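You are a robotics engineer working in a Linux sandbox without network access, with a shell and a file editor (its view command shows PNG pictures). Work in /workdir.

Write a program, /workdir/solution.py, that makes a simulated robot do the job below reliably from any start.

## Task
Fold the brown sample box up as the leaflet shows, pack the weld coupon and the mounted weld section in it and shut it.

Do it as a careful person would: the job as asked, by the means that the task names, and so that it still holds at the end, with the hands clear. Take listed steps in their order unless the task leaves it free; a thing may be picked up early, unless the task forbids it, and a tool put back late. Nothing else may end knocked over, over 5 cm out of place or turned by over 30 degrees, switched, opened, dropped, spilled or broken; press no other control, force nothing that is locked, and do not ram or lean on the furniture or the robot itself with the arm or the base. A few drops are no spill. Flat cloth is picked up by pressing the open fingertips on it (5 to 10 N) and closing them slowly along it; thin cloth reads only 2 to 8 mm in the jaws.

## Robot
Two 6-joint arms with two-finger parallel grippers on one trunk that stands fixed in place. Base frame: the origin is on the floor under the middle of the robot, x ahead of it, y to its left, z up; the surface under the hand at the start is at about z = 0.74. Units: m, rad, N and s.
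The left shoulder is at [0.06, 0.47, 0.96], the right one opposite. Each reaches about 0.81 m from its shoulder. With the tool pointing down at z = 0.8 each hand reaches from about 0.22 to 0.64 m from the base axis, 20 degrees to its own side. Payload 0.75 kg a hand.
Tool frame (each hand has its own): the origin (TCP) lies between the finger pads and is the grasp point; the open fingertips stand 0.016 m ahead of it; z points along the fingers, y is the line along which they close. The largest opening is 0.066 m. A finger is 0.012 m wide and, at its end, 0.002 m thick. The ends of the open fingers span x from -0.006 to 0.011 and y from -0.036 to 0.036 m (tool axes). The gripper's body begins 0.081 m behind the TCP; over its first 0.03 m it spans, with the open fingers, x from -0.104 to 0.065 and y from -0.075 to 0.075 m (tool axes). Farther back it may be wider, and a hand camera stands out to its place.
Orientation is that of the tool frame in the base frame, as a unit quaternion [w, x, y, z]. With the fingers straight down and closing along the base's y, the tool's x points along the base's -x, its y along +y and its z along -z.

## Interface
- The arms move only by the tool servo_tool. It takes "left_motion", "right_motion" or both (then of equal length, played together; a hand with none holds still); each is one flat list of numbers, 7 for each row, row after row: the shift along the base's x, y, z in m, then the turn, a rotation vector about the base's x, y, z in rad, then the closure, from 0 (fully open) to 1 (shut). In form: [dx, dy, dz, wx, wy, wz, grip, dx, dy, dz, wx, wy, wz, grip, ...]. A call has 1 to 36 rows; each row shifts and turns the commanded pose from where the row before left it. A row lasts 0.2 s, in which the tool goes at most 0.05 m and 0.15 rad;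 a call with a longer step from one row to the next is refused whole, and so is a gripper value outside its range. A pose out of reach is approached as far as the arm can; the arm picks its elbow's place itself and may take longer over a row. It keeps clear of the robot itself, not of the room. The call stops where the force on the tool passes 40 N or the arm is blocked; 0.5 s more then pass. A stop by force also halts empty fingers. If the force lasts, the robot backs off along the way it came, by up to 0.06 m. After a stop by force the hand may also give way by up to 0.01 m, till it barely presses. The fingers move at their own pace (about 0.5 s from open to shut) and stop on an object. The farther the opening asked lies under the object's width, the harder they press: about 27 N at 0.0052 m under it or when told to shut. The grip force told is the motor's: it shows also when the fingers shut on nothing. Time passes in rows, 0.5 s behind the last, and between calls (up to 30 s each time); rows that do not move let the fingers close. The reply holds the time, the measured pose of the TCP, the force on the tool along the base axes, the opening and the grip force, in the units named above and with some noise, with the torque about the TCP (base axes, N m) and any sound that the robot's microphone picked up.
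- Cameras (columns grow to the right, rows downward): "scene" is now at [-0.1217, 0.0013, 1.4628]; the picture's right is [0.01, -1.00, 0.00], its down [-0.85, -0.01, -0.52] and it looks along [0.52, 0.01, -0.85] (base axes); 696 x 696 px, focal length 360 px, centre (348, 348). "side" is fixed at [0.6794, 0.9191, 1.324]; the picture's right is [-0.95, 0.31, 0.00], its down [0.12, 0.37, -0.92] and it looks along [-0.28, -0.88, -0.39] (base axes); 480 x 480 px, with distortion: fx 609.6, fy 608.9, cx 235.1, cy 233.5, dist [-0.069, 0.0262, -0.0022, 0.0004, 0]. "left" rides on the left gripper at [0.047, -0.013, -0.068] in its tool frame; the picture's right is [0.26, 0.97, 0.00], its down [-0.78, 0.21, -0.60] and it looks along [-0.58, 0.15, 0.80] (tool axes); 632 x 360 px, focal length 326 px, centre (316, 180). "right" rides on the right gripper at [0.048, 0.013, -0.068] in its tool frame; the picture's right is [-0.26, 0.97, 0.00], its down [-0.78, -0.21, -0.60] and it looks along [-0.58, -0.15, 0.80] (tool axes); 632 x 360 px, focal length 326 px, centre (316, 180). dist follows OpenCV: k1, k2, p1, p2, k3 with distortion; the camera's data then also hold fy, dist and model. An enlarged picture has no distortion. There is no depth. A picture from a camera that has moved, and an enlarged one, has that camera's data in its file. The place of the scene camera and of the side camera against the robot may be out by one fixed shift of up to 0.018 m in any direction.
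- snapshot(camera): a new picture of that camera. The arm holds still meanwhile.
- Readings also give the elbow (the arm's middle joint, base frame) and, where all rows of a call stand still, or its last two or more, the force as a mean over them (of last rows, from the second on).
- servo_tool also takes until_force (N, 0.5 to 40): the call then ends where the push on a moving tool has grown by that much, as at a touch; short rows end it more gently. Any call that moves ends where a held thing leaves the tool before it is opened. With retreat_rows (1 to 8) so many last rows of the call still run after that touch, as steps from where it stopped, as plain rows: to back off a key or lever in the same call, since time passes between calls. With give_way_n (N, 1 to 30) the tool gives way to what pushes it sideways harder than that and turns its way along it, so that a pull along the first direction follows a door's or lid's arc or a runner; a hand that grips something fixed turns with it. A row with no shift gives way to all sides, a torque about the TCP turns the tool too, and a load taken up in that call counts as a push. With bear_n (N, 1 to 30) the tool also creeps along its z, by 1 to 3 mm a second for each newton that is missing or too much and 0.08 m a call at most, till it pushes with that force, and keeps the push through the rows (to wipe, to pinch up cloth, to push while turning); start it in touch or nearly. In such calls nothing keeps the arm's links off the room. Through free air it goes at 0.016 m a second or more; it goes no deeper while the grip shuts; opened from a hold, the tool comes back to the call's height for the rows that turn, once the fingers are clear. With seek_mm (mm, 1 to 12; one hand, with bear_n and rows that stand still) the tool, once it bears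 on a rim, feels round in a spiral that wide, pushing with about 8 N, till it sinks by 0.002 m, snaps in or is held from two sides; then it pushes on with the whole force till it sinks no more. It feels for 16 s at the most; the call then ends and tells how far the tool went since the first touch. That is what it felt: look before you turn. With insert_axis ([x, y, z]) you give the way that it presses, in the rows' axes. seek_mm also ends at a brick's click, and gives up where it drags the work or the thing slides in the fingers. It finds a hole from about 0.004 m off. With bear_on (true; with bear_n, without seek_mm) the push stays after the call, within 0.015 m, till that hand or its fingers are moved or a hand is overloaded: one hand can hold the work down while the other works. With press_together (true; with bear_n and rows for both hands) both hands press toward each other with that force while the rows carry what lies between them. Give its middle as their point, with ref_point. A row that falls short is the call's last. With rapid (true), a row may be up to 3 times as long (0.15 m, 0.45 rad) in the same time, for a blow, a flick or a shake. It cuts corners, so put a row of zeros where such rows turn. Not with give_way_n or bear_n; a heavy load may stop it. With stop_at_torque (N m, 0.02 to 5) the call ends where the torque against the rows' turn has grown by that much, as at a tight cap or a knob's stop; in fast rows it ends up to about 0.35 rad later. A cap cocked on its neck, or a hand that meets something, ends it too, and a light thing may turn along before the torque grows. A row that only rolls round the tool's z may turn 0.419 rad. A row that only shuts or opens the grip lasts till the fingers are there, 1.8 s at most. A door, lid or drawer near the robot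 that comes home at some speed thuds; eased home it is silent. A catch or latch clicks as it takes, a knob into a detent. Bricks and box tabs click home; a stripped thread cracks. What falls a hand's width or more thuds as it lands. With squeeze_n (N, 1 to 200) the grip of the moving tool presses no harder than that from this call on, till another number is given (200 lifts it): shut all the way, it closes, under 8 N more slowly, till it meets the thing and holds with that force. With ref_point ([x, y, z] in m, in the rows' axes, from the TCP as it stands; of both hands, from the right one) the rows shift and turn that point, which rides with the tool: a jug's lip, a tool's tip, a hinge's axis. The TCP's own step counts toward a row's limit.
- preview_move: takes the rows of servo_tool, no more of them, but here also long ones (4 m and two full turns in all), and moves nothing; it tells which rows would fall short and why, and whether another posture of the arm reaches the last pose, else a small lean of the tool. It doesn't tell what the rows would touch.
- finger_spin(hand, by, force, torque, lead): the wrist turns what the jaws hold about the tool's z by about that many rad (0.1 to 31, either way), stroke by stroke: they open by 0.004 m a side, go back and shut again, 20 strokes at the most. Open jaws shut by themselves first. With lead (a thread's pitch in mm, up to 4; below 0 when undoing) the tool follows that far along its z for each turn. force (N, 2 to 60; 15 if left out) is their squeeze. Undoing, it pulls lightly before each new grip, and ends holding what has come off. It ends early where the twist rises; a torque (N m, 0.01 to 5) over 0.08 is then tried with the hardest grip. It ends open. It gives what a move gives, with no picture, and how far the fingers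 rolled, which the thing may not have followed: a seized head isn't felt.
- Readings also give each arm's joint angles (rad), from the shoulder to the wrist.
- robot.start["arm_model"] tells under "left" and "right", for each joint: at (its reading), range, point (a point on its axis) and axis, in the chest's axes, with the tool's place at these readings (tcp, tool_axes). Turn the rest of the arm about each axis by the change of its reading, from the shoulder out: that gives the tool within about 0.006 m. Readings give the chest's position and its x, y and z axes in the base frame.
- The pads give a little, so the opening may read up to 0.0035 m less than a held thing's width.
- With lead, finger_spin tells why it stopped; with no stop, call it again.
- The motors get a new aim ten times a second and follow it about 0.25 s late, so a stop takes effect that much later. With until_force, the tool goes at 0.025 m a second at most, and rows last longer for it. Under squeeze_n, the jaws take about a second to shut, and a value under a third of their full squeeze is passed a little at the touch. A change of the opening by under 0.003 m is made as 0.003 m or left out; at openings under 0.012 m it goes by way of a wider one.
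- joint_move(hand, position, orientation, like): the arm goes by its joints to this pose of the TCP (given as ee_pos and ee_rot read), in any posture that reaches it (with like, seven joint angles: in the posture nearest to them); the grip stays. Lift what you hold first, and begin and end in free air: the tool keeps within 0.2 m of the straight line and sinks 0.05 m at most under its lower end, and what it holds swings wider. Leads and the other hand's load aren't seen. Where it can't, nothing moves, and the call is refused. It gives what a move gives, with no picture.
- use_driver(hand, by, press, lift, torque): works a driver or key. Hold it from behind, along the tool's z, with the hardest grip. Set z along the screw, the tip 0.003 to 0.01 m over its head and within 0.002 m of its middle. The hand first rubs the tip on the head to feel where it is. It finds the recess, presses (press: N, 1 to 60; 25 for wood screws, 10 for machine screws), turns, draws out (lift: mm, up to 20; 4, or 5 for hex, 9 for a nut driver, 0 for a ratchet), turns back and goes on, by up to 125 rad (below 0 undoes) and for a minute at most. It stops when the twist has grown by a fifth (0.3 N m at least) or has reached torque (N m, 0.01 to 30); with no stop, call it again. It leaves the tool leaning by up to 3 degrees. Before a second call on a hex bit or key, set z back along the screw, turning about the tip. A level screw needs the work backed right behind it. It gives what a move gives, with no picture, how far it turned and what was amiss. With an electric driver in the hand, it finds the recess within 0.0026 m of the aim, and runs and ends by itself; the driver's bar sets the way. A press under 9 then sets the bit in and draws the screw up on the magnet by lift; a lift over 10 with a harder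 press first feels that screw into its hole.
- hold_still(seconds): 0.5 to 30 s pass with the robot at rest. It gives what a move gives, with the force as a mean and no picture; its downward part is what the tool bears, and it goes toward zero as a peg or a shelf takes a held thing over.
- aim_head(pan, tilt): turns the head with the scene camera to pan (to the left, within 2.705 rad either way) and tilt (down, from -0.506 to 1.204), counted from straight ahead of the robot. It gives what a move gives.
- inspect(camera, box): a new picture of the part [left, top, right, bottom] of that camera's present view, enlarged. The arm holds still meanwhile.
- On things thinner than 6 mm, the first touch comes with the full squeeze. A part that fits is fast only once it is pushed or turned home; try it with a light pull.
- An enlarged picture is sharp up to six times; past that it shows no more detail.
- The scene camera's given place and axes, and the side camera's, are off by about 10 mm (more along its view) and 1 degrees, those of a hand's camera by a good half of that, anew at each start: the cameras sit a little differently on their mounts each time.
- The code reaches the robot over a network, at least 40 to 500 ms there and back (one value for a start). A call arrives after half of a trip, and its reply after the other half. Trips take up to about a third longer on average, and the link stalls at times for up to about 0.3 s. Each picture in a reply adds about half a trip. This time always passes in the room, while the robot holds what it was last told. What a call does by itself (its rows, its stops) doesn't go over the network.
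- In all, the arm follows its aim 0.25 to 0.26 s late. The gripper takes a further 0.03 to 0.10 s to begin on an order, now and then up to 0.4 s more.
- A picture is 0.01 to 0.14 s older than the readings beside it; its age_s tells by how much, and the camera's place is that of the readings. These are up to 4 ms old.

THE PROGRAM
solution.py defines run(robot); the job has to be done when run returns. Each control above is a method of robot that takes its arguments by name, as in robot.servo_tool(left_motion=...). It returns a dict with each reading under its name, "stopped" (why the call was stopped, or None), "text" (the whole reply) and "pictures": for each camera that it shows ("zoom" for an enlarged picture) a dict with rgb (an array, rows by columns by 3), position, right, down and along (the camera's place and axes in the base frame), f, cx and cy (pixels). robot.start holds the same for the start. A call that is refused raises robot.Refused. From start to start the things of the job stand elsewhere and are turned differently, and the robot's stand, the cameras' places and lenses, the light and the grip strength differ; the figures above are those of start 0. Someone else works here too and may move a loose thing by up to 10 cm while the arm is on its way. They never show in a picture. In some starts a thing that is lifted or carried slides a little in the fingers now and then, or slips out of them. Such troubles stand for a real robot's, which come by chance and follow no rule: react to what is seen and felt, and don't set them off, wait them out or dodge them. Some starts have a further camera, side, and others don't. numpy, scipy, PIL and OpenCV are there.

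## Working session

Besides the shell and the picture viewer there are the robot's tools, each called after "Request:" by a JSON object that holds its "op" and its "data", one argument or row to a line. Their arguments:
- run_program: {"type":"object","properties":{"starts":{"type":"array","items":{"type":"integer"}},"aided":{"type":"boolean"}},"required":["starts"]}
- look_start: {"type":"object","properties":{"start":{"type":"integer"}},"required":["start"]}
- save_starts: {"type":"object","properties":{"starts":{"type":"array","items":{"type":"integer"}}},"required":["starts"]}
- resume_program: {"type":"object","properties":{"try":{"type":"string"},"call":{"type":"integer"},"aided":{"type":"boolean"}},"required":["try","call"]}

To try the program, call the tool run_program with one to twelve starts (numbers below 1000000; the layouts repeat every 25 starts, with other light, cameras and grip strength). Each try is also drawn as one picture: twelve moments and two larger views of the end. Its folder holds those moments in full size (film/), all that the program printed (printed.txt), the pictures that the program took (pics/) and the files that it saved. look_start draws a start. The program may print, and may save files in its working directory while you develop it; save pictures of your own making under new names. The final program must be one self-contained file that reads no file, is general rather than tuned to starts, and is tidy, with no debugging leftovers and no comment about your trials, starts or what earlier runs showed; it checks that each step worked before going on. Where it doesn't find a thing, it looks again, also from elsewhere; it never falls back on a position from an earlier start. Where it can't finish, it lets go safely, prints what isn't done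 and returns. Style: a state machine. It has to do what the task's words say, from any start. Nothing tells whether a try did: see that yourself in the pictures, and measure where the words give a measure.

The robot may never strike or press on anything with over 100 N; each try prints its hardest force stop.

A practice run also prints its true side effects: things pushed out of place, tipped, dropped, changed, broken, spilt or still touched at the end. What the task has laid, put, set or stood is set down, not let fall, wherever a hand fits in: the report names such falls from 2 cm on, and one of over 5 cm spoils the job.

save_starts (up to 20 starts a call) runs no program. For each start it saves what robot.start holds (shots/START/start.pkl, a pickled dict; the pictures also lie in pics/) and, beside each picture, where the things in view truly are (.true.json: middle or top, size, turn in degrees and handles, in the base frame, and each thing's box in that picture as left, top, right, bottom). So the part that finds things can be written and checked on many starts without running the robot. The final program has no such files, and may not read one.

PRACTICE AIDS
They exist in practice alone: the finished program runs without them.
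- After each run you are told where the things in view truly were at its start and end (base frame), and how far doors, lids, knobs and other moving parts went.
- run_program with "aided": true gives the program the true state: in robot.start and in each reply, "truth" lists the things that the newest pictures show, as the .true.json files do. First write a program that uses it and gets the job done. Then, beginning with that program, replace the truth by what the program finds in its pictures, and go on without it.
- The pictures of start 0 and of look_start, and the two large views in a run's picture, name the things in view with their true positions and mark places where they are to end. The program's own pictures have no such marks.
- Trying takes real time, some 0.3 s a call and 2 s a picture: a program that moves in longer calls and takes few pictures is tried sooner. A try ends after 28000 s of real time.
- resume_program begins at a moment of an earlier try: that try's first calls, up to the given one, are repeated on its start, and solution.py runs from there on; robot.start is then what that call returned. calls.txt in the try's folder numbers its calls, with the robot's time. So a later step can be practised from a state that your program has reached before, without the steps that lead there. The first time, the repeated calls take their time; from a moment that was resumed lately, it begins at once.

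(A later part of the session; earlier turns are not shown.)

```bash
cd /workdir/dev; wc -l *.py
```

```text
   348 a_geo.py
   186 b_arm.py
   116 base.py
   271 c_plan.py
    44 cal.py
   648 d_ops.py
    71 dbg.py
    17 e13.py
    12 e14.py
     7 e15.py
   141 e_see.py
     8 ed.py
   130 f_room.py
    32 fake.py
    39 fing.py
   133 g_cal.py
    90 i_eyes.py
   217 j_main.py
    47 kin.py
    34 lib.py
    12 mont.py
    18 p1.py
    23 p2.py
    47 pnp.py
    31 scan.py
    13 sum.py
    26 t_cal.py
    37 t_plan.py
    19 t_room.py
    14 tools.py
    12 top.py
    22 why.py
    47 x_common.py
    19 x_fake.py
    18 x_truth.py
  2949 total
```

```bash
cd /workdir/dev; cat a_geo.py b_arm.py
```

```text
import re
from collections import Counter
from contextlib import suppress
from copy import copy
from functools import cached_property
from itertools import product

import cv2
import numpy as np
from scipy.optimize import least_squares
from scipy.sparse import coo_matrix
from scipy.sparse.csgraph import dijkstra
from scipy.spatial import ConvexHull
from scipy.spatial.transform import Rotation

MM = 1e-3
TABLE = 0.74
UP = np.array([0.0, 0.0, 1.0])
HANDS = ("left", "right")
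rad, deg = np.radians, np.degrees


# ---------------------------------------------------------------- geometry

def unit(v):
    v = np.asarray(v, float)
    return v / np.linalg.norm(v, axis=-1, keepdims=True)


def rot(v):
    return Rotation.from_rotvec(np.array(v, float)).as_matrix()


def rotvec(R):
    return Rotation.from_matrix(np.array(R)).as_rotvec()


def turn(axis, angle):
    """Rotation matrices about the x (0), y (1) or z (2) axis, for one angle or many."""
    c, s = np.cos(angle), np.sin(angle)
    i, j = (axis + 1) % 3, (axis + 2) % 3
    R = np.zeros(np.shape(angle) + (3, 3))
    R[..., axis, axis] = 1
    R[..., i, i], R[..., j, j], R[..., j, i], R[..., i, j] = c, c, s, -s
    return R


def frame(z, y):
    """Tool orientation with the fingers along z, closing as nearly as may be along y."""
    z = unit(z)
    y = unit(y - z * np.sum(y * z, -1, keepdims=True))
    return np.stack([np.cross(y, z), y, z], -1)


def wrap(angle):
    return (angle + np.pi) % (2 * np.pi) - np.pi


def other(hand):
    return HANDS[hand == "left"]


def outline_points(corners, step):
    corners = np.asarray(corners, float)
    return np.vstack([np.linspace(a, b, max(1, int(np.ceil(np.linalg.norm(b - a) / step))), endpoint=False)
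                      for a, b in zip(corners, np.roll(corners, -1, 0))])


def thinned(points, cell):
    return points[np.unique((points / cell).round(), axis=0, return_index=True)[1]]


class Solid:
    """A convex body: tells how far points lie outside it, and has points of its own."""

    def __init__(self, corners, step=0.015):
        corners = np.asarray(corners, float)
        hull = ConvexHull(corners)
        self.planes = np.unique(hull.equations.round(5), axis=0)
        edges = {tuple(sorted((t[i], t[i - 1]))) for t in hull.simplices for i in range(3)}
        self.points = np.unique(np.vstack([outline_points(corners[list(e)], step) for e in edges]).round(5), axis=0)
        self.corners = corners

    @classmethod
    def block(cls, xs, ys, zs, step=0.015):
        return cls([(x * MM, y * MM, z * MM) for x in xs for y in ys for z in zs], step)

    def distance(self, points):
        return (self.planes[:, :3] @ points.T + self.planes[:, 3:]).max(0)

    @cached_property
    def facing(self):
        """Directions in which a hand over the table may be parted from it, and how far it reaches in each."""
        normals = self.planes[self.planes @ [0.42, 0, TABLE + 0.1, 1] > -0.45, :3]
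        normals = normals[normals[:, 2] > -0.5]
        between = [a * k + b * (1 - k) for i, a in enumerate(normals) for b in normals[:i] if abs(a @ b) < 0.6 for k in (0.3, 0.7)]
        directions = unit([*normals, *between])
        return directions, (self.corners @ directions.T).max(0)


# ---------------------------------------------------------------- the arms' shape

SHOULDER = {"left": np.array([0.06, 0.47, 0.96]), "right": np.array([0.06, -0.47, 0.96])}
UPPER_ARM, FOREARM, HAND_LENGTH, ELBOW_SET = np.hypot(0.06, 0.3), 0.3, 0.1997, np.arctan2(0.06, 0.3)
OPENING, TIP = 0.066, np.array([0.0034, 0.0, 0.016])
PLATFORM = Solid.block((-200, 185), (-620, 620), (770, 835), 1)
PALM = [Solid.block((-37, 37), (-75, 75), (-108, -81)), Solid.block((-32, 32), (-28, 28), (-215, -108), 0.025),
        Solid.block((-104, -37), (-25, 25), (-155, -95), 0.025), Solid.block((37, 66), (-28, 28), (-100, -66), 0.025)]
PALM_POINTS = np.vstack([part.points for part in PALM])
PALM_CORNERS = np.vstack([part.corners for part in PALM])
FINGER = {side: Solid([((x + k * half) * MM, side * y * MM, z * MM) for k in (-1, 1)
                       for x, z, half, ys in ((3.4, 16, 5, (0, 2)), (1, -37, 21, (4, 24)), (0, -59, 29, (6, 26)), (0, -81, 29, (6, 26)))
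                       for y in ys], 0.006) for side in (-1, 1)}


def fingertip(side, grip):
    """The inner edge of one fingertip (side -1 or 1), or the middle between both (0), in the tool's frame."""
    return TIP + [0, side * OPENING / 2 * (1 - grip), 0]


def finger_points(side, grip):
    return FINGER[side].points + fingertip(side, grip) - TIP


def hand_points(grip):
    return np.vstack([PALM_POINTS, finger_points(-1, grip), finger_points(1, grip)])


def hand_corners(grip):
    return np.vstack([PALM_CORNERS, *(FINGER[side].corners + fingertip(side, grip) - TIP for side in (-1, 1))])


def finger_gap(side, grip, points):
    return FINGER[side].distance(points - fingertip(side, grip) + TIP).min(initial=1)


def palm_gap(points):
    return min(part.distance(points).min(initial=1) for part in PALM)


def hand_gap(grip, points):
    """How near these points, given in the tool's frame, come to the hand."""
    return min(palm_gap(points), finger_gap(-1, grip, points), finger_gap(1, grip, points))


def forward(hand, q):
    """TCP, orientation, and the six joints' axes and places."""
    waist = turn(2, q[0])
    elbow = SHOULDER[hand] + waist @ turn(1, q[1] + ELBOW_SET)[:, 2] * UPPER_ARM
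    fore = waist @ turn(1, q[1] + q[2])
    wrist = elbow + fore[:, 2] * FOREARM
    rolled = fore @ turn(2, q[3])
    R = rolled @ turn(1, q[4]) @ turn(2, q[5])
    axes = np.array([UP, waist[:, 1], waist[:, 1], fore[:, 2], rolled[:, 1], R[:, 2]])
    places = np.array([SHOULDER[hand], SHOULDER[hand], elbow, wrist, wrist, wrist])
    return wrist + R[:, 2] * HAND_LENGTH, R, axes, places


def inverse(hand, p, R):
    """Joint angles for one TCP pose or many; an arm that falls short comes out stretched."""
    w = p - R[..., 2] * HAND_LENGTH - SHOULDER[hand]
    c = np.clip((np.sum(w * w, -1) - UPPER_ARM ** 2 - FOREARM ** 2) / (2 * UPPER_ARM * FOREARM), -1, 1)
    bend = np.arccos(c)
    waist = np.arctan2(w[..., 1], w[..., 0])
    lean = (np.arctan2(np.hypot(w[..., 0], w[..., 1]), w[..., 2])
            - np.arctan2(FOREARM * np.sin(bend), UPPER_ARM + FOREARM * c))
    M = np.swapaxes(turn(2, waist) @ turn(1, lean + bend), -1, -2) @ R
    return np.stack([waist, lean - ELBOW_SET, bend + ELBOW_SET, np.arctan2(M[..., 1, 2], M[..., 0, 2]),
                     np.arccos(np.clip(M[..., 2, 2], -1, 1)), np.arctan2(M[..., 2, 1], -M[..., 2, 0])], -1)


def jacobian(hand, q, point):
    _, _, axes, places = forward(hand, q)
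    return np.vstack([np.cross(axes, point - places).T, axes.T])


def strain(q):
    """Cost of a posture: grows toward a stretched elbow, a straight wrist and the joints' ends."""
    bend, roll, pitch, spin = deg(q[..., 2] - ELBOW_SET), abs(deg(q[..., 3])), deg(q[..., 4]), abs(deg(q[..., 5]))
    cost = 0
    for value, easy, limit in ((deg(q[..., 1]), 58, 66), (bend, 40, 14), (pitch, 26, 8), (pitch, 105, 122),
                               (roll, 120, 166), (spin, 135, 168)):
        x = np.maximum(0, (value - easy) / (limit - easy))
        cost = cost + np.where(x > 1, np.inf, 2 * x ** 2)
    return cost


# ---------------------------------------------------------------- the box's shape

CARD, FLEX = 0.0028, 7.0


class Panel:
    """One panel of the flat blank, in mm about the floor's middle, with y toward the lid."""

    def __init__(self, parent, out, hinge, corners):
        self.parent, self.out = parent, np.array([*out, 0.0])
        self.axis = np.cross(self.out, UP)
        self.corners = np.array([(x, y, 0.0) for x, y in corners]) * MM
        self.hinge = self.out * hinge * MM
        self.hinge = self.hinge + self.axis * np.mean(self.corners @ self.axis)
        self.length = np.max((self.corners - self.hinge) @ self.out)
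        self.width = np.ptp(self.corners @ self.axis)
        self.solid = Solid(np.vstack([self.corners + UP * CARD / 2, self.corners - UP * CARD / 2]), 1)
        middle = self.corners.mean(0)
        self.points = np.vstack([outline_points(middle + (self.corners - middle) * k, step)
                                 for k, step in ((1, 0.007), (0.65, 0.014), (0.3, 0.014))])

    def at(self, out, along=0.0, up=0.0):
        return self.hinge + self.out * out + self.axis * along + UP * up


def make_panels():
    def mirrored(half):
        return half + [(-x, y) for x, y in reversed(half)]

    panels = {
        "floor": Panel(None, (0, 1), 0, mirrored([(91.5, -81.5), (91.5, 81.5)])),
        "front wall": Panel("floor", (0, -1), 81.5, mirrored([(93, -129.6), (93, -81.5)])),
        "wall top": Panel("front wall", (0, -1), 129.6, mirrored([(89, -136.3), (89, -129.6)])),
        "inner wall": Panel("wall top", (0, -1), 136.3, mirrored(
            [(33.5, -181.2), (33.5, -184.4), (69, -184.4), (69, -181.2), (86.4, -181.2), (89, -136.3)])),
        "back wall": Panel("floor", (0, 1), 81.5, mirrored([(91.5, 81.5), (91.5, 129.7)])),
        "lid": Panel("back wall", (0, 1), 129.7, mirrored([(87.5, 129.7), (87.5, 282.6)])),
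        "flap": Panel("lid", (0, 1), 282.6, mirrored([(81.9, 282.6), (70.5, 322.5)]))}
    for name, s in (("right", 1), ("left", -1)):
        def add(part, parent, out, hinge, corners):
            panels[f"{name} {part}"] = Panel(parent, out, hinge, [(s * x, y) for x, y in corners][::s])

        add("side", "floor", (s, 0), 91.5, [(91.5, -78.5), (139.8, -78.5), (139.8, 78.5), (91.5, 78.5)])
        add("front ear", f"{name} side", (0, -1), 78.3,
            [(95, -137.3), (128.2, -137.3), (137.8, -117.5), (137.8, -78.3), (95, -78.3)])
        add("back ear", f"{name} side", (0, 1), 78.3,
            [(95, 78.3), (137.8, 78.3), (137.8, 113.6), (127.7, 133.4), (95, 133.4)])
        add("wing", "lid", (s, 0), 87, [(87, 135.7), (94.7, 137.4), (103.5, 142.7), (111.2, 152.3), (118.8, 164.6),
                                        (126.9, 179.5), (126.9, 260.5), (87, 275.5)])
    return panels


PANELS = make_panels()


class Box:
    """The box's shape with each crease folded by so many degrees, in a frame that stands under the floor's middle."""

    def __init__(self, angles=None, load=(), R=np.eye(3), p=UP * (TABLE + CARD / 2)):
        self.angles = {**{name: 0.0 for name in PANELS if name != "floor"}, **(angles or {})}
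        self.load, self.frames = load, {"floor": (R, p)}

    def folded(self, angles):
        return Box({**self.angles, **angles}, self.load, *self.frames["floor"])

    def creased(self, name, top):
        """The box as it springs back after this crease has been folded so far."""
        return self.folded({name: 0.63 * (top - 14)})

    @property
    def rolled(self):
        return self.angles["front wall"] > 80 and self.angles["wall top"] + self.angles["inner wall"] > 165

    @property
    def shut(self):
        return self.angles["back wall"] > 80 and self.angles["back wall"] + self.angles["lid"] > 175 and self.angles["flap"] > 78

    def rocked(self, angle):
        """The box as it is with the raised lid pressed down by this angle: the crease gives, then the tray rises."""
        give = min(angle, FLEX)
        back, pivot = turn(0, -rad(angle - give)), self.point("lid", PANELS["lid"].hinge)
        R, p = self.frames["floor"]
        return Box({**self.angles, "lid": self.angles["lid"] - give}, self.load, back @ R, pivot + back @ (p - pivot))

    def tipped(self, angle):
        """The box as it is with the back wall flat on the table and the tray turned up by this angle."""
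        back, pivot = turn(0, -rad(angle)), self.point("floor", PANELS["back wall"].hinge)
        R, p = self.frames["floor"]
        return Box({**self.angles, "back wall": angle}, self.load, back @ R, pivot + back @ (p - pivot))

    def at(self, place):
        """The box in the base's frame."""
        R, p = self.frames["floor"]
        return Box(self.angles, [place.world(points) for points in self.load], place.R @ R, place.world(p))

    def frame(self, name):
        if name not in self.frames:
            panel = PANELS[name]
            R, p = self.frame(panel.parent)
            fold = rot(panel.axis * rad(self.angles[name]))
            self.frames[name] = R @ fold, p + R @ (panel.hinge - fold @ panel.hinge)
        return self.frames[name]

    def point(self, name, flat_point):
        R, p = self.frame(name)
        return flat_point @ R.T + p

    def cloud(self, names=PANELS):
        return np.vstack([np.zeros((0, 3)), *(self.point(name, PANELS[name].points) for name in names), *self.load])


def spot(x, y, z=2.8):
    """A place in the box's frame, in mm and with z counted from the table."""
    return np.array([x, y, z]) * MM + UP * TABLE


def flat(x, y, z=1.4):
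    """A place on the blank, in mm and with z counted from the middle of the card."""
    return np.array([x, y, z]) * MM


class Place:
    """Where something stands on the table."""

    def __init__(self, x=0.0, y=0.0, yaw=0.0):
        self.p, self.yaw, self.R = np.array([x, y, 0.0]), yaw, turn(2, yaw)

    def world(self, points):
        return points @ self.R.T + self.p

    def local(self, points):
        return (points - self.p) @ self.R

    def of(self, place):
        """The other place as seen from this one."""
        return Place(*self.local(place.p)[:2], place.yaw - self.yaw)

    def then(self, place):
        """The place that is seen like this from this one."""
        return Place(*self.world(place.p)[:2], self.yaw + place.yaw)

    def apart(self, goal):
        return np.linalg.norm(goal.p - self.p) + 0.15 * abs(wrap(goal.yaw - self.yaw))


SECTION, COUPON = "mounted weld section", "weld coupon"
SIZES = {SECTION: np.array([0.04, 0.04, 0.019]), COUPON: np.array([0.08, 0.042, 0.019])}


class Item:
    """A thing to pack, lying on the table or on the box's floor."""

    def __init__(self, name, place, base=TABLE):
        self.name, self.place, self.base, self.round = name, place, base, name == SECTION
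        angles = rad(np.arange(0, 360, 45))
        rim = np.c_[np.cos(angles), np.sin(angles)] if self.round else np.array([(1, 1), (1, -1), (-1, -1), (-1, 1)])
        self.corners = place.world(np.array([(*(xy * SIZES[name][:2] / 2), base + z) for xy in rim for z in (0, SIZES[name][2])]))

    @cached_property
    def solid(self):
        return Solid(self.corners, 0.008)


# ---------------------------------------------------------------- driving the soft arms

STIFFNESS = np.array([65.0, 250.0, 200.0, 60.0, 100.0, 8.0])
SAG = np.array([0.0, 2.07, 1.8, 10.5, 3.5, 0.0]) * 1e-3
STICTION = np.array([1.5, 4.7, 6.3, 2.5, 2.4, 1.9]) * 1e-3
LOAD_STICTION = np.array([0.0, 0.96, 0.0, 0.0, 0.0, 0.0]) * 1e-3


def weight_torque(hand, q):
    _, R, axes, places = forward(hand, q)
    elbow, wrist = places[2], places[3]
    links = ((0.3 * SHOULDER[hand] + 0.7 * elbow, 0.9, 2), ((elbow + wrist) / 2, 1.2, 3), (wrist + R[:, 2] * 0.09, 0.9, 6))
    return sum(np.sum(axes * np.cross(centre - places, -UP * 9.81 * mass), 1) * (np.arange(6) < joints)
               for centre, mass, joints in links)


def joint_steps(corners):
    return np.vstack([np.linspace(a, b, int(np.abs((b - a) / [0.06, 0.07, 0.1, 0.13, 0.13, 0.13]).max()) + 2)[1:]
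                      for a, b in zip(corners, corners[1:])])


def truly(hand, faults, p, R):
    """Where the tool is when it reads this pose. The faults are those of the joints, the shoulder's place and lean, and the tool's."""
    q = inverse(hand, p, R)
    (p0, R0), (p1, R1) = forward(hand, q)[:2], forward(hand, q + faults[:6])[:2]
    lean, R = rot([*faults[9:11], 0]), R1 @ R0.T @ R
    return SHOULDER[hand] + faults[6:9] + lean @ (p + p1 - p0 + R @ faults[11:14] - SHOULDER[hand]), lean @ R @ rot(faults[14:])


def as_read(hand, faults, p, R):
    read = p, R
    for _ in range(3):
        there, turned = truly(hand, faults, *read)
        read = read[0] + p - there, R @ turned.T @ read[1]
    return read


class Trouble(Exception):
    """A move that cannot be made, or did not go as it should."""


class Arm:
    """One arm. Goals are for a point on the tool, in the work's frame; the command leads them by what friction and load take."""

    def __init__(self, hand, reply):
        self.hand, self.point, self.work, self.faults = hand, TIP, Place(), np.zeros(17)
        self.read(reply)
        self.grip = float(np.clip(1 - self.width / OPENING, 0, 1))
        self.restart()

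    def read(self, reply):
        w, x, y, z = reply[self.hand + "_ee_rot"]
        self.reading = np.array(reply[self.hand + "_ee_pos"]), Rotation.from_quat([x, y, z, w]).as_matrix()
        self.p, self.R = truly(self.hand, self.faults, *self.reading)
        self.q = inverse(self.hand, *self.reading)
        self.force, self.width = np.array(reply[self.hand + "_force"]), reply[self.hand + "_gripper_width"]

    def calibrate(self, faults):
        self.goal = truly(self.hand, faults, *as_read(self.hand, self.faults, *self.goal))
        self.faults = faults
        self.p, self.R = truly(self.hand, faults, *self.reading)

    def restart(self):
        """Reckons anew what the arm is commanded to, from where it rests and what it bears."""
        self.goal, self.push, self.lag, self.bias = (self.p, self.R), np.zeros(3), np.zeros(6), np.zeros(6)
        self.command = self.command_for(self.q, -UP * max(0, self.force[2] - 3))

    def command_for(self, q, push):
        p, R = as_read(self.hand, self.faults, *self.goal)
        weight = weight_torque(self.hand, q)
        lead = ((STICTION + LOAD_STICTION * abs(weight)) * self.lag - SAG * weight
                + jacobian(self.hand, q, p + R @ self.point)[:3].T @ push / STIFFNESS)
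        lead = self.bias + jacobian(self.hand, q, p) @ lead
        return p + lead[:3], rot(lead[3:]) @ R

    @property
    def tip(self):
        return self.work.local(self.p + self.R @ self.point)

    @property
    def aim(self):
        return self.work.local(self.goal[0] + self.goal[1] @ self.point)

    @property
    def error(self):
        return self.tip - self.aim

    def register(self):
        """In free air, takes what is left of the error as a mistake about the pose that the robot was commanded to."""
        self.command = (self.command[0] + self.p - self.goal[0], self.command[1] @ self.goal[1].T @ self.R)
        self.goal = (self.p, self.R)

    def anchor(self, mask=np.eye(3)):
        """Takes the place where the tool has been stopped as its goal."""
        self.goal = (self.goal[0] + self.work.R @ mask @ self.error, self.goal[1])

    def correct(self, gain=0.9, mask=np.eye(3)):
        twist = rotvec(self.goal[1] @ self.R.T) * gain
        self.bias = self.bias + np.r_[-gain * self.work.R @ mask @ self.error - np.cross(twist, self.R @ self.point), twist]

    def joint_way(self, goals, grip):
        """Waypoints that carry the arm through these joint angles, along straight lines in joint space."""
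        poses = [forward(self.hand, q)[:2] for q in joint_steps([inverse(self.hand, *self.goal), *goals])]
        return [dict(to=self.work.local(p + R @ self.point), R=self.work.R.T @ R, grip=grip, step=0.05)
                for p, R in poses]

    def rows(self, way):
        """Rows for a list of waypoints (to, R, grip, push, and step or rows to pace them), each with its waypoint's number and the state after it."""
        rows = []
        q = inverse(self.hand, *self.goal)
        for number, w in enumerate(way):
            R, push, grip = self.goal[1], self.push, self.grip
            start = self.goal[0] + R @ self.point
            shift = self.work.R @ (w["to"] - self.aim) if "to" in w else np.zeros(3)
            swing = rotvec(self.work.R @ w["R"] @ R.T) if "R" in w else np.zeros(3)
            n = int(max(w.get("rows", 1), np.ceil(np.linalg.norm(shift) / w.get("step", 0.04) - 1e-6),
                        np.ceil(np.linalg.norm(swing) / 0.13 - 1e-6)))
            for k in np.arange(1, n + 1) / n:
                tip, Rk = start + shift * k, rot(swing * k) @ R
                self.goal = (tip - Rk @ self.point, Rk)
                self.push = push + (w.get("push", push) - push) * k
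                self.grip = grip + (w.get("grip", grip) - grip) * k
                before, q = q, inverse(self.hand, *self.goal)
                self.lag = np.clip(self.lag + (q - before) / 0.003, -1, 1)
                if "heading" in w:
                    motion = np.linalg.pinv(jacobian(self.hand, q, tip), 0.01) @ np.r_[self.work.R @ w["heading"], 0, 0, 0]
                    self.lag = np.clip(motion * 2, -1, 1)
                command = self.command_for(q, self.work.R @ self.push)
                d, r = command[0] - self.command[0], rotvec(command[1] @ self.command[1].T)
                parts = int(max(1, np.ceil(np.linalg.norm(d) / 0.0495), np.ceil(np.linalg.norm(r) / 0.149)))
                self.command = command
                rows += [([*d / parts, *r / parts, np.clip(self.grip, 0, 1)], number, (self.goal, self.push, self.grip))] * parts
        return rows


class Body:
    """Both arms, and the calls that move them."""

    def __init__(self, robot):
        self.robot = robot
        self.arms = {hand: Arm(hand, robot.start) for hand in HANDS}
        self.sounds = ""

    def move(self, ways, holding=False, retries=4, **options):
        """Plays the hands' waypoints together. Card that merely brushes both fingers and then leaves them does not end the move."""
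        rows = {hand: self.arms[hand].rows(way) for hand, way in ways.items()}
        count = max(map(len, rows.values())) + 1
        for r in rows.values():
            r += [([0.0] * 6 + r[-1][0][6:], *r[-1][1:])] * (count - len(r))
        for first in range(0, count, 36):
            reply = self.robot.servo_tool(**{hand + "_motion": [float(x) for row in r[first:first + 36] for x in row[0]]
                                             for hand, r in rows.items()}, **options)
            self.update(reply, ways)
            if not reply["stopped"]:
                continue
            row, rest = re.search(r"row (\d+).*the held thing left", reply["stopped"]), {}
            for hand, arm in self.arms.items():
                last, bias = dict(to=arm.aim, R=arm.work.R.T @ arm.goal[1], grip=arm.grip, push=arm.push), arm.bias
                arm.restart()
                if row and retries and not holding:
                    arm.bias, rest[hand] = bias, [last]
                    if hand in ways:
                        _, number, (arm.goal, arm.push, arm.grip) = rows[hand][min(first + int(row[1]), count) - 1]
                        rest[hand] = ways[hand][number:] + [last]
            if not rest:
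                raise Trouble(reply["stopped"])
            return self.move(rest, holding, retries - 1, **options)

    def update(self, reply, hands=()):
        for arm in self.arms.values():
            arm.read(reply)
        self.sounds += reply["text"]

    def settle(self, *hands, within=0.001, tries=3):
        for _ in range(tries):
            astray = [hand for hand in hands if np.linalg.norm(self.arms[hand].error) > within]
            if not astray:
                return
            for hand in astray:
                self.arms[hand].correct()
            self.move({hand: [{}] for hand in astray})

    def wait(self, seconds):
        self.update(self.robot.hold_still(seconds=seconds))
```

```bash
cd /workdir/dev; cat c_plan.py
```

```text
# ---------------------------------------------------------------- choosing how to hold the hands

HOVER, WORST = 0.10, 8.0
HOME = {hand: inverse(hand, np.array([0.27, s * 0.42, 1.03]), frame(-UP, np.array([s * 0.2, 1.0, 0.0])))
        for hand, s in (("left", 1), ("right", -1))}


def tool_directions(tilts, step=15):
    return np.array([[np.sin(t) * np.cos(a), np.sin(t) * np.sin(a), -np.cos(t)]
                     for t in rad(tilts) for a in rad(np.arange(0, 360 if t else 1, step))])


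AROUND = np.array([[np.cos(e) * np.cos(a), np.cos(e) * np.sin(a), np.sin(e)]
                   for e in rad(np.arange(-48, 49, 12)) for a in rad(np.arange(0, 360, 12))])


def any_roll(directions, step=30):
    return np.array([frame(z, np.array([0.0, 1.0, 0.0])) @ turn(2, a)
                     for z in directions for a in rad(np.arange(0, 360, step))])


def overhang(R, side, grip):
    """How far the lowest corner of a fingertip lies under its inner edge."""
    corners = np.vstack([FINGER[s].corners - TIP for s in ((side,) if side else (-1, 1))])
    return -(corners @ R[2]).min()


def crowding(gap, wanted):
    return np.where(gap < 0, np.inf, 4 * np.maximum(0, 1 - gap / wanted) ** 2)


def forearm(hand, q):
    return np.linspace(*forward(hand, q)[3][2:4], 6)


class Room:
    """The table's edges, each an outward normal and an offset, and the things that stand around."""

    def __init__(self, edges=((0, 0, -1),), things=()):
        self.edges, self.things = np.array(edges, float), [PLATFORM, *things]

    def inside(self, points):
        """How far these points lie within the table's edges."""
        return -(points[..., :2] @ self.edges[:, :2].T + self.edges[:, 2]).max(-1)

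    def without(self, *things):
        return Room(self.edges, [thing for thing in self.things[1:] if thing not in things])

    def gap(self, points):
        return min(thing.distance(points).min() for thing in self.things)


class Stroke:
    """One way for a hand to do a piece of work: a path for one fingertip or for the middle between both (side 0).

    The orientation and the grip are given once, or for each step of the path.
    """

    def __init__(self, R, side, grip, path, cost=0.0, **details):
        self.turns, self.grips = np.reshape(R, (-1, 3, 3)), np.atleast_1d(grip)
        self.R, self.side, self.grip, self.path, self.cost = self.turns[0], side, self.grips[0], np.array(path), cost
        self.point = fingertip(side, self.grip)
        self.tcps = self.path - (self.turns @ np.array([fingertip(side, g) for g in self.grips])[..., None])[..., 0]
        self.__dict__.update(details)


class Choices:
    """The strokes that one hand may choose from. For each step of their paths, `boxes` has the box as it will then be."""

    def __init__(self, strokes, boxes, touched, brushing=False):
        self.strokes = list(strokes)
        self.paths = np.array([k.path for k in self.strokes])
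        steps = np.r_[np.arange(len(boxes)), 0, -1]
        self.tcps = np.array([k.tcps[steps] for k in self.strokes])
        self.tcps[:, -2:] += UP * HOVER
        self.R, self.grips = np.array([k.turns for k in self.strokes]), self.strokes[0].grips
        if self.R.shape[1] > 1 or len(self.grips) > 1:
            self.R, self.grips = self.R[:, steps % self.R.shape[1]], self.grips[steps % len(self.grips)]
        self.wrists = self.tcps - self.R[..., 2] * HAND_LENGTH
        self.wrist_terms = np.ascontiguousarray(np.dstack([self.wrists, np.sum(self.wrists ** 2, -1)]).swapaxes(0, 1))
        self.corners = (np.array([hand_corners(g) for g in self.grips]) @ np.swapaxes(self.R, -1, -2)).astype(np.float32)
        low = (self.corners[:, :, :len(PALM_CORNERS), 2].min(2) + self.tcps[..., 2]).min(1) - TABLE
        self.cost = np.array([k.cost for k in self.strokes]) + crowding(low - 0.004, 0.02)
        self.clouds = [(box.cloud(), box.cloud([n for n in PANELS if n not in touched])) for box in boxes]
        if brushing:
            self.clouds[1:] = [(rest, rest) for _, rest in self.clouds[1:]]
        self.checked = np.zeros(len(self.strokes), bool)

    def extent(self, directions, steps, which=slice(None)):
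        """How far the hand reaches in each direction during these steps."""
        directions = directions.T.astype(np.float32)
        corners = np.ascontiguousarray(np.moveaxis(self.corners[which], 2, 0))
        reach = (corners.reshape(-1, 3) @ directions).reshape(*corners.shape[:3], directions.shape[1]).max(0)
        return (reach + self.tcps[which].astype(np.float32) @ directions)[:, steps].max(1)

    def check_box(self, i):
        """Adds the cost of coming near the box, on the way down, at work and on the way up, and returns it."""
        k, palm, finger = self.strokes[i], np.inf, np.inf
        for j, up in [(j, 0) for j in range(len(k.path))] + [(j, up) for j in (0, -1) for up in (0.3, 0.7)]:
            R, grip = k.turns[j % len(k.turns)], k.grips[j % len(k.grips)]
            whole, rest = ((cloud - k.tcps[j] - UP * HOVER * up) @ R for cloud in self.clouds[j])
            whole, rest = (cloud[(abs(cloud - [-0.02, 0, -0.07]) < [0.11, 0.1, 0.1]).all(1)] for cloud in (whole, rest))
            palm = min(palm, palm_gap(whole))
            finger = min(finger, *(finger_gap(side, grip, rest if k.side in (0, side) else whole) for side in (-1, 1)))
        extra = crowding(palm - 0.003, 0.02) + crowding(finger - 0.002, 0.008)
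        self.cost[i] += extra
        self.checked[i] = True
        return extra

    def costs(self, hand, places, room, limit=WORST):
        """The cost of each stroke with the box at each of these places in turn, and the joint angles along those under the limit."""
        near = np.flatnonzero(self.cost < limit)
        for place in places:
            shoulder = place.local(SHOULDER[hand])
            stretch = (self.wrist_terms @ np.r_[-2 * shoulder, 1]).max(0) + shoulder @ shoulder
            near = near[stretch[near] < (UPPER_ARM + FOREARM) ** 2]
        cost = np.full(len(self.cost), np.inf)
        if not len(near):
            return cost, {}
        q = inverse(hand, np.stack([place.world(self.tcps[near]) for place in places], 1),
                    np.array([place.R for place in places])[:, None] @ self.R[near, None])
        strains = strain(q).max(1)
        cost[near] = self.cost[near] + np.maximum(strains[:, :-2].max(1), 0.3 * strains[:, -2:].max(1))
        q, near = q[cost[near] < limit], near[cost[near] < limit]
        chain = q[:, :, np.r_[-2, np.arange(q.shape[2] - 2), -1]]
        jump = np.maximum(*(abs(np.diff(chain, axis=axis)).max((1, 2, 3), initial=0) for axis in (1, 2)))
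        gap, paths = np.where(jump > 1.3, -1.0, 1.0), self.paths[near]
        for place in places if len(near) else ():
            gap = np.minimum(gap, np.where(paths[..., 2] < TABLE + 0.012, room.inside(place.world(paths)) - 0.01, 1).min(1))
            for thing in room.things:
                directions, extent = thing.facing
                offset, directions = place.p @ directions.T - extent, directions @ place.R
                rough = np.minimum((self.tcps[near] @ directions.T).min(1) - 0.1, (self.wrists[near] @ directions.T).min(1) - 0.11)
                close = np.flatnonzero(((rough + offset).max(1) < 0.031) & (gap > 0))
                gap[close] = np.minimum(gap[close], (offset - self.extent(-directions, slice(None), near[close])).max(1))
        cost[near] += crowding(gap - 0.006, 0.025)
        return cost, dict(zip(near, q))


class Plan:
    def __init__(self, cost=np.inf, hand=None, worker=None, holder=None):
        self.cost, self.hand, self.worker, self.holder = cost, hand, worker, holder
        self.strokes = {hand: worker, other(hand): holder} if holder else {hand: worker}


class Job:
    """A piece of work for a working hand and a holding hand, planned in the box's frame.

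    The outcome is the box as it should be afterwards.
    Each of the phases names the steps of the worker's and of the holder's path that take place at the same time.
    """

    def __init__(self, outcome, workers, holders=None, phases=((slice(None), slice(None)),)):
        self.outcome, self.workers, self.holders, self.way = outcome, workers, holders, []
        gaps = np.full((len(workers.strokes), 1), np.inf)
        for steps, held in phases if holders else ():
            reach = holders.extent(-AROUND, held)
            gaps = np.minimum(gaps, [-(reach + row).min(1) for row in workers.extent(AROUND, steps)])
        self.together = crowding(gaps - 0.008, 0.025).astype(np.float32)
        self.sweep = thinned(np.vstack([whole for choices in (workers, holders) if choices for whole, _ in choices.clouds]), 0.012)

    def room(self, room):
        """The room, with only those things in it that the hands have to keep off."""
        return room

    def standing(self, room, place):
        """The cost of the box itself standing here."""
        return crowding(room.gap(place.world(self.sweep)) - 0.002, 0.012) + crowding(room.inside(place.p) - 0.03, 0.05)

    def plan(self, room, *places, limit=WORST):
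        """The best pair of strokes; the cost is infinite where there is none under the limit."""
        best, standing = Plan(), max(self.standing(room, place) for place in places)
        for hand in HANDS if standing < limit else ():
            work, joints = self.workers.costs(hand, places, room, limit - standing)
            work += standing
            if work.min() >= limit:
                continue
            hold, held = np.zeros(1), np.broadcast_to(HOME[other(hand)], (1, 1, 3, 6))
            if self.holders:
                hold, held = self.holders.costs(other(hand), places, room, limit - work.min())
            rows, columns = np.flatnonzero(work < limit - hold.min()), np.flatnonzero(hold < limit - work.min())
            total = self.together[np.ix_(rows, columns)] + work[rows, None] + hold[columns]
            while total.size and total.min() < limit:
                row, column = np.unravel_index(total.argmin(), total.shape)
                i, j = rows[row], columns[column]
                if not self.workers.checked[i]:
                    total[row] += self.workers.check_box(i)
                elif self.holders and not self.holders.checked[j]:
                    total[:, column] += self.holders.check_box(j)
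                elif arms_clear({hand: joints[i], other(hand): held[j]}, room):
                    limit = total[row, column]
                    best = Plan(limit, hand, self.workers.strokes[i], self.holders and self.holders.strokes[j])
                else:
                    total[row, column] = np.inf
        return best

    def give_up(self, hands, plan):
        """Lets go of the box in the middle of the work."""
        hands.move({hand: [dict(grip=stroke.grip, rows=3)] for hand, stroke in plan.strokes.items()})
        hands.let_go(*plan.strokes)

    def best_place(self, room, choices, limit=WORST):
        """Of these places, in the order of their own costs, the one where the job goes best even if the box ends up a little off."""
        best = (limit, None)
        for place, extra in choices:
            if extra >= best[0]:
                break
            cost = self.plan(room, place, limit=best[0] - extra).cost
            for shift in ((0.01, 0, 0.04), (-0.01, 0, -0.04), (0, 0.012, -0.04), (0, -0.012, 0.04)):
                if cost + extra < best[0]:
                    off = Place(*(np.r_[place.p[:2], place.yaw] + shift))
                    cost = max(cost, self.plan(room, off, limit=best[0] - extra).cost)
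            if cost + extra < best[0]:
                best = (cost + extra, place)
        return best


def arms_clear(joints, room):
    """Whether the forearms keep off each other and off the things around."""
    left, right = (np.vstack([forearm(hand, q) for q in joints[hand][[0, -1], [0, -3]]]) for hand in HANDS)
    return np.linalg.norm(left[:, None] - right, axis=-1).min() > 0.11 and room.gap(np.vstack([left, right])) > 0.05


class Routes:
    """The places to which the box can be slid from where it stands, and the shortest clear way to each."""

    STEP, BOUNDS = np.array([0.02, 0.03]), np.array([(0.27, -0.36), (0.62, 0.28)])

    def __init__(self, room, box, place):
        first, last = np.sort(np.vstack([(self.BOUNDS - place.p[:2]) / self.STEP, [0, 0]]).astype(int), axis=0)[[0, -1]]
        cells = np.stack(np.meshgrid(*map(np.arange, first, last + 1), indexing="ij"), -1)
        xy, yaws, cloud = place.p[:2] + cells * self.STEP, place.yaw + rad(np.arange(0, 360, 10)), thinned(box.cloud(), 0.018)
        gaps = np.stack([self.gap(room, cloud, xy, yaw) for yaw in yaws], -1)
        nodes = np.arange(gaps.size).reshape(gaps.shape)
        self.poses = np.c_[np.repeat(xy.reshape(-1, 2), len(yaws), 0), np.tile(yaws, gaps.size // len(yaws))]
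        self.start, self.chequered = nodes[(*-first, 0)], np.indices(gaps.shape).sum(0).ravel() % 2 == 0
        toll = np.where(gaps > min(0.003, gaps.flat[self.start] - 0.002), 1 + 3 * np.maximum(0, 1 - gaps / 0.025) ** 2, np.inf).ravel()
        links = []
        for move in filter(any, product((-1, 0, 1), repeat=3)):
            within = ((cells + move[:2] >= first) & (cells + move[:2] <= last)).all(-1)
            a, b = nodes[within].ravel(), np.roll(nodes, np.negative(move), (0, 1, 2))[within].ravel()
            links.append(np.c_[a, b, toll[b] * np.linalg.norm(np.r_[self.STEP, 0.026] * move)])
        a, b, length = np.vstack([link[np.isfinite(link[:, 2])] for link in links]).T
        graph = coo_matrix((length, (a.astype(int), b.astype(int))), (gaps.size,) * 2)
        self.lengths, self.before = dijkstra(graph, indices=self.start, return_predecessors=True)

    @staticmethod
    def gap(room, cloud, xy, yaw):
        """How far the box keeps from things, and its weight from the table's edges, at each of these places."""
        R = turn(2, yaw)
        gap = np.minimum(*(room.inside(xy + R[:2, 1] * y) for y in (0, 0.09))) - 0.03
        for thing in room.things:
            apart = np.float32(xy @ thing.planes[:, :2].T)[..., None] + np.float32(thing.planes @ np.c_[cloud @ R.T, np.ones(len(cloud))].T)
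            gap = np.minimum(gap, apart.max(-2).min(-1))
        return gap

    def places(self):
        """The places that can be reached, the nearest first, each with the cost of getting there."""
        order = np.argsort(self.lengths)[1:np.isfinite(self.lengths).sum()]
        order = order[self.chequered[order]]
        return ((Place(*self.poses[node]), 0.6 + 3 * self.lengths[node]) for node in order)

    def way_to(self, goal):
        apart = np.linalg.norm(self.poses[:, :2] - goal.p[:2], axis=1) + 0.15 * abs(wrap(self.poses[:, 2] - goal.yaw))
        nodes = [np.where(np.isfinite(self.lengths), apart, np.inf).argmin()]
        while nodes[-1] != self.start:
            nodes.append(self.before[nodes[-1]])
        way = [Place(*self.poses[node]) for node in nodes[::-1]]
        return way[:max(1, len(way) - 1)] + [goal] if apart[nodes[0]] < 0.035 else way
```

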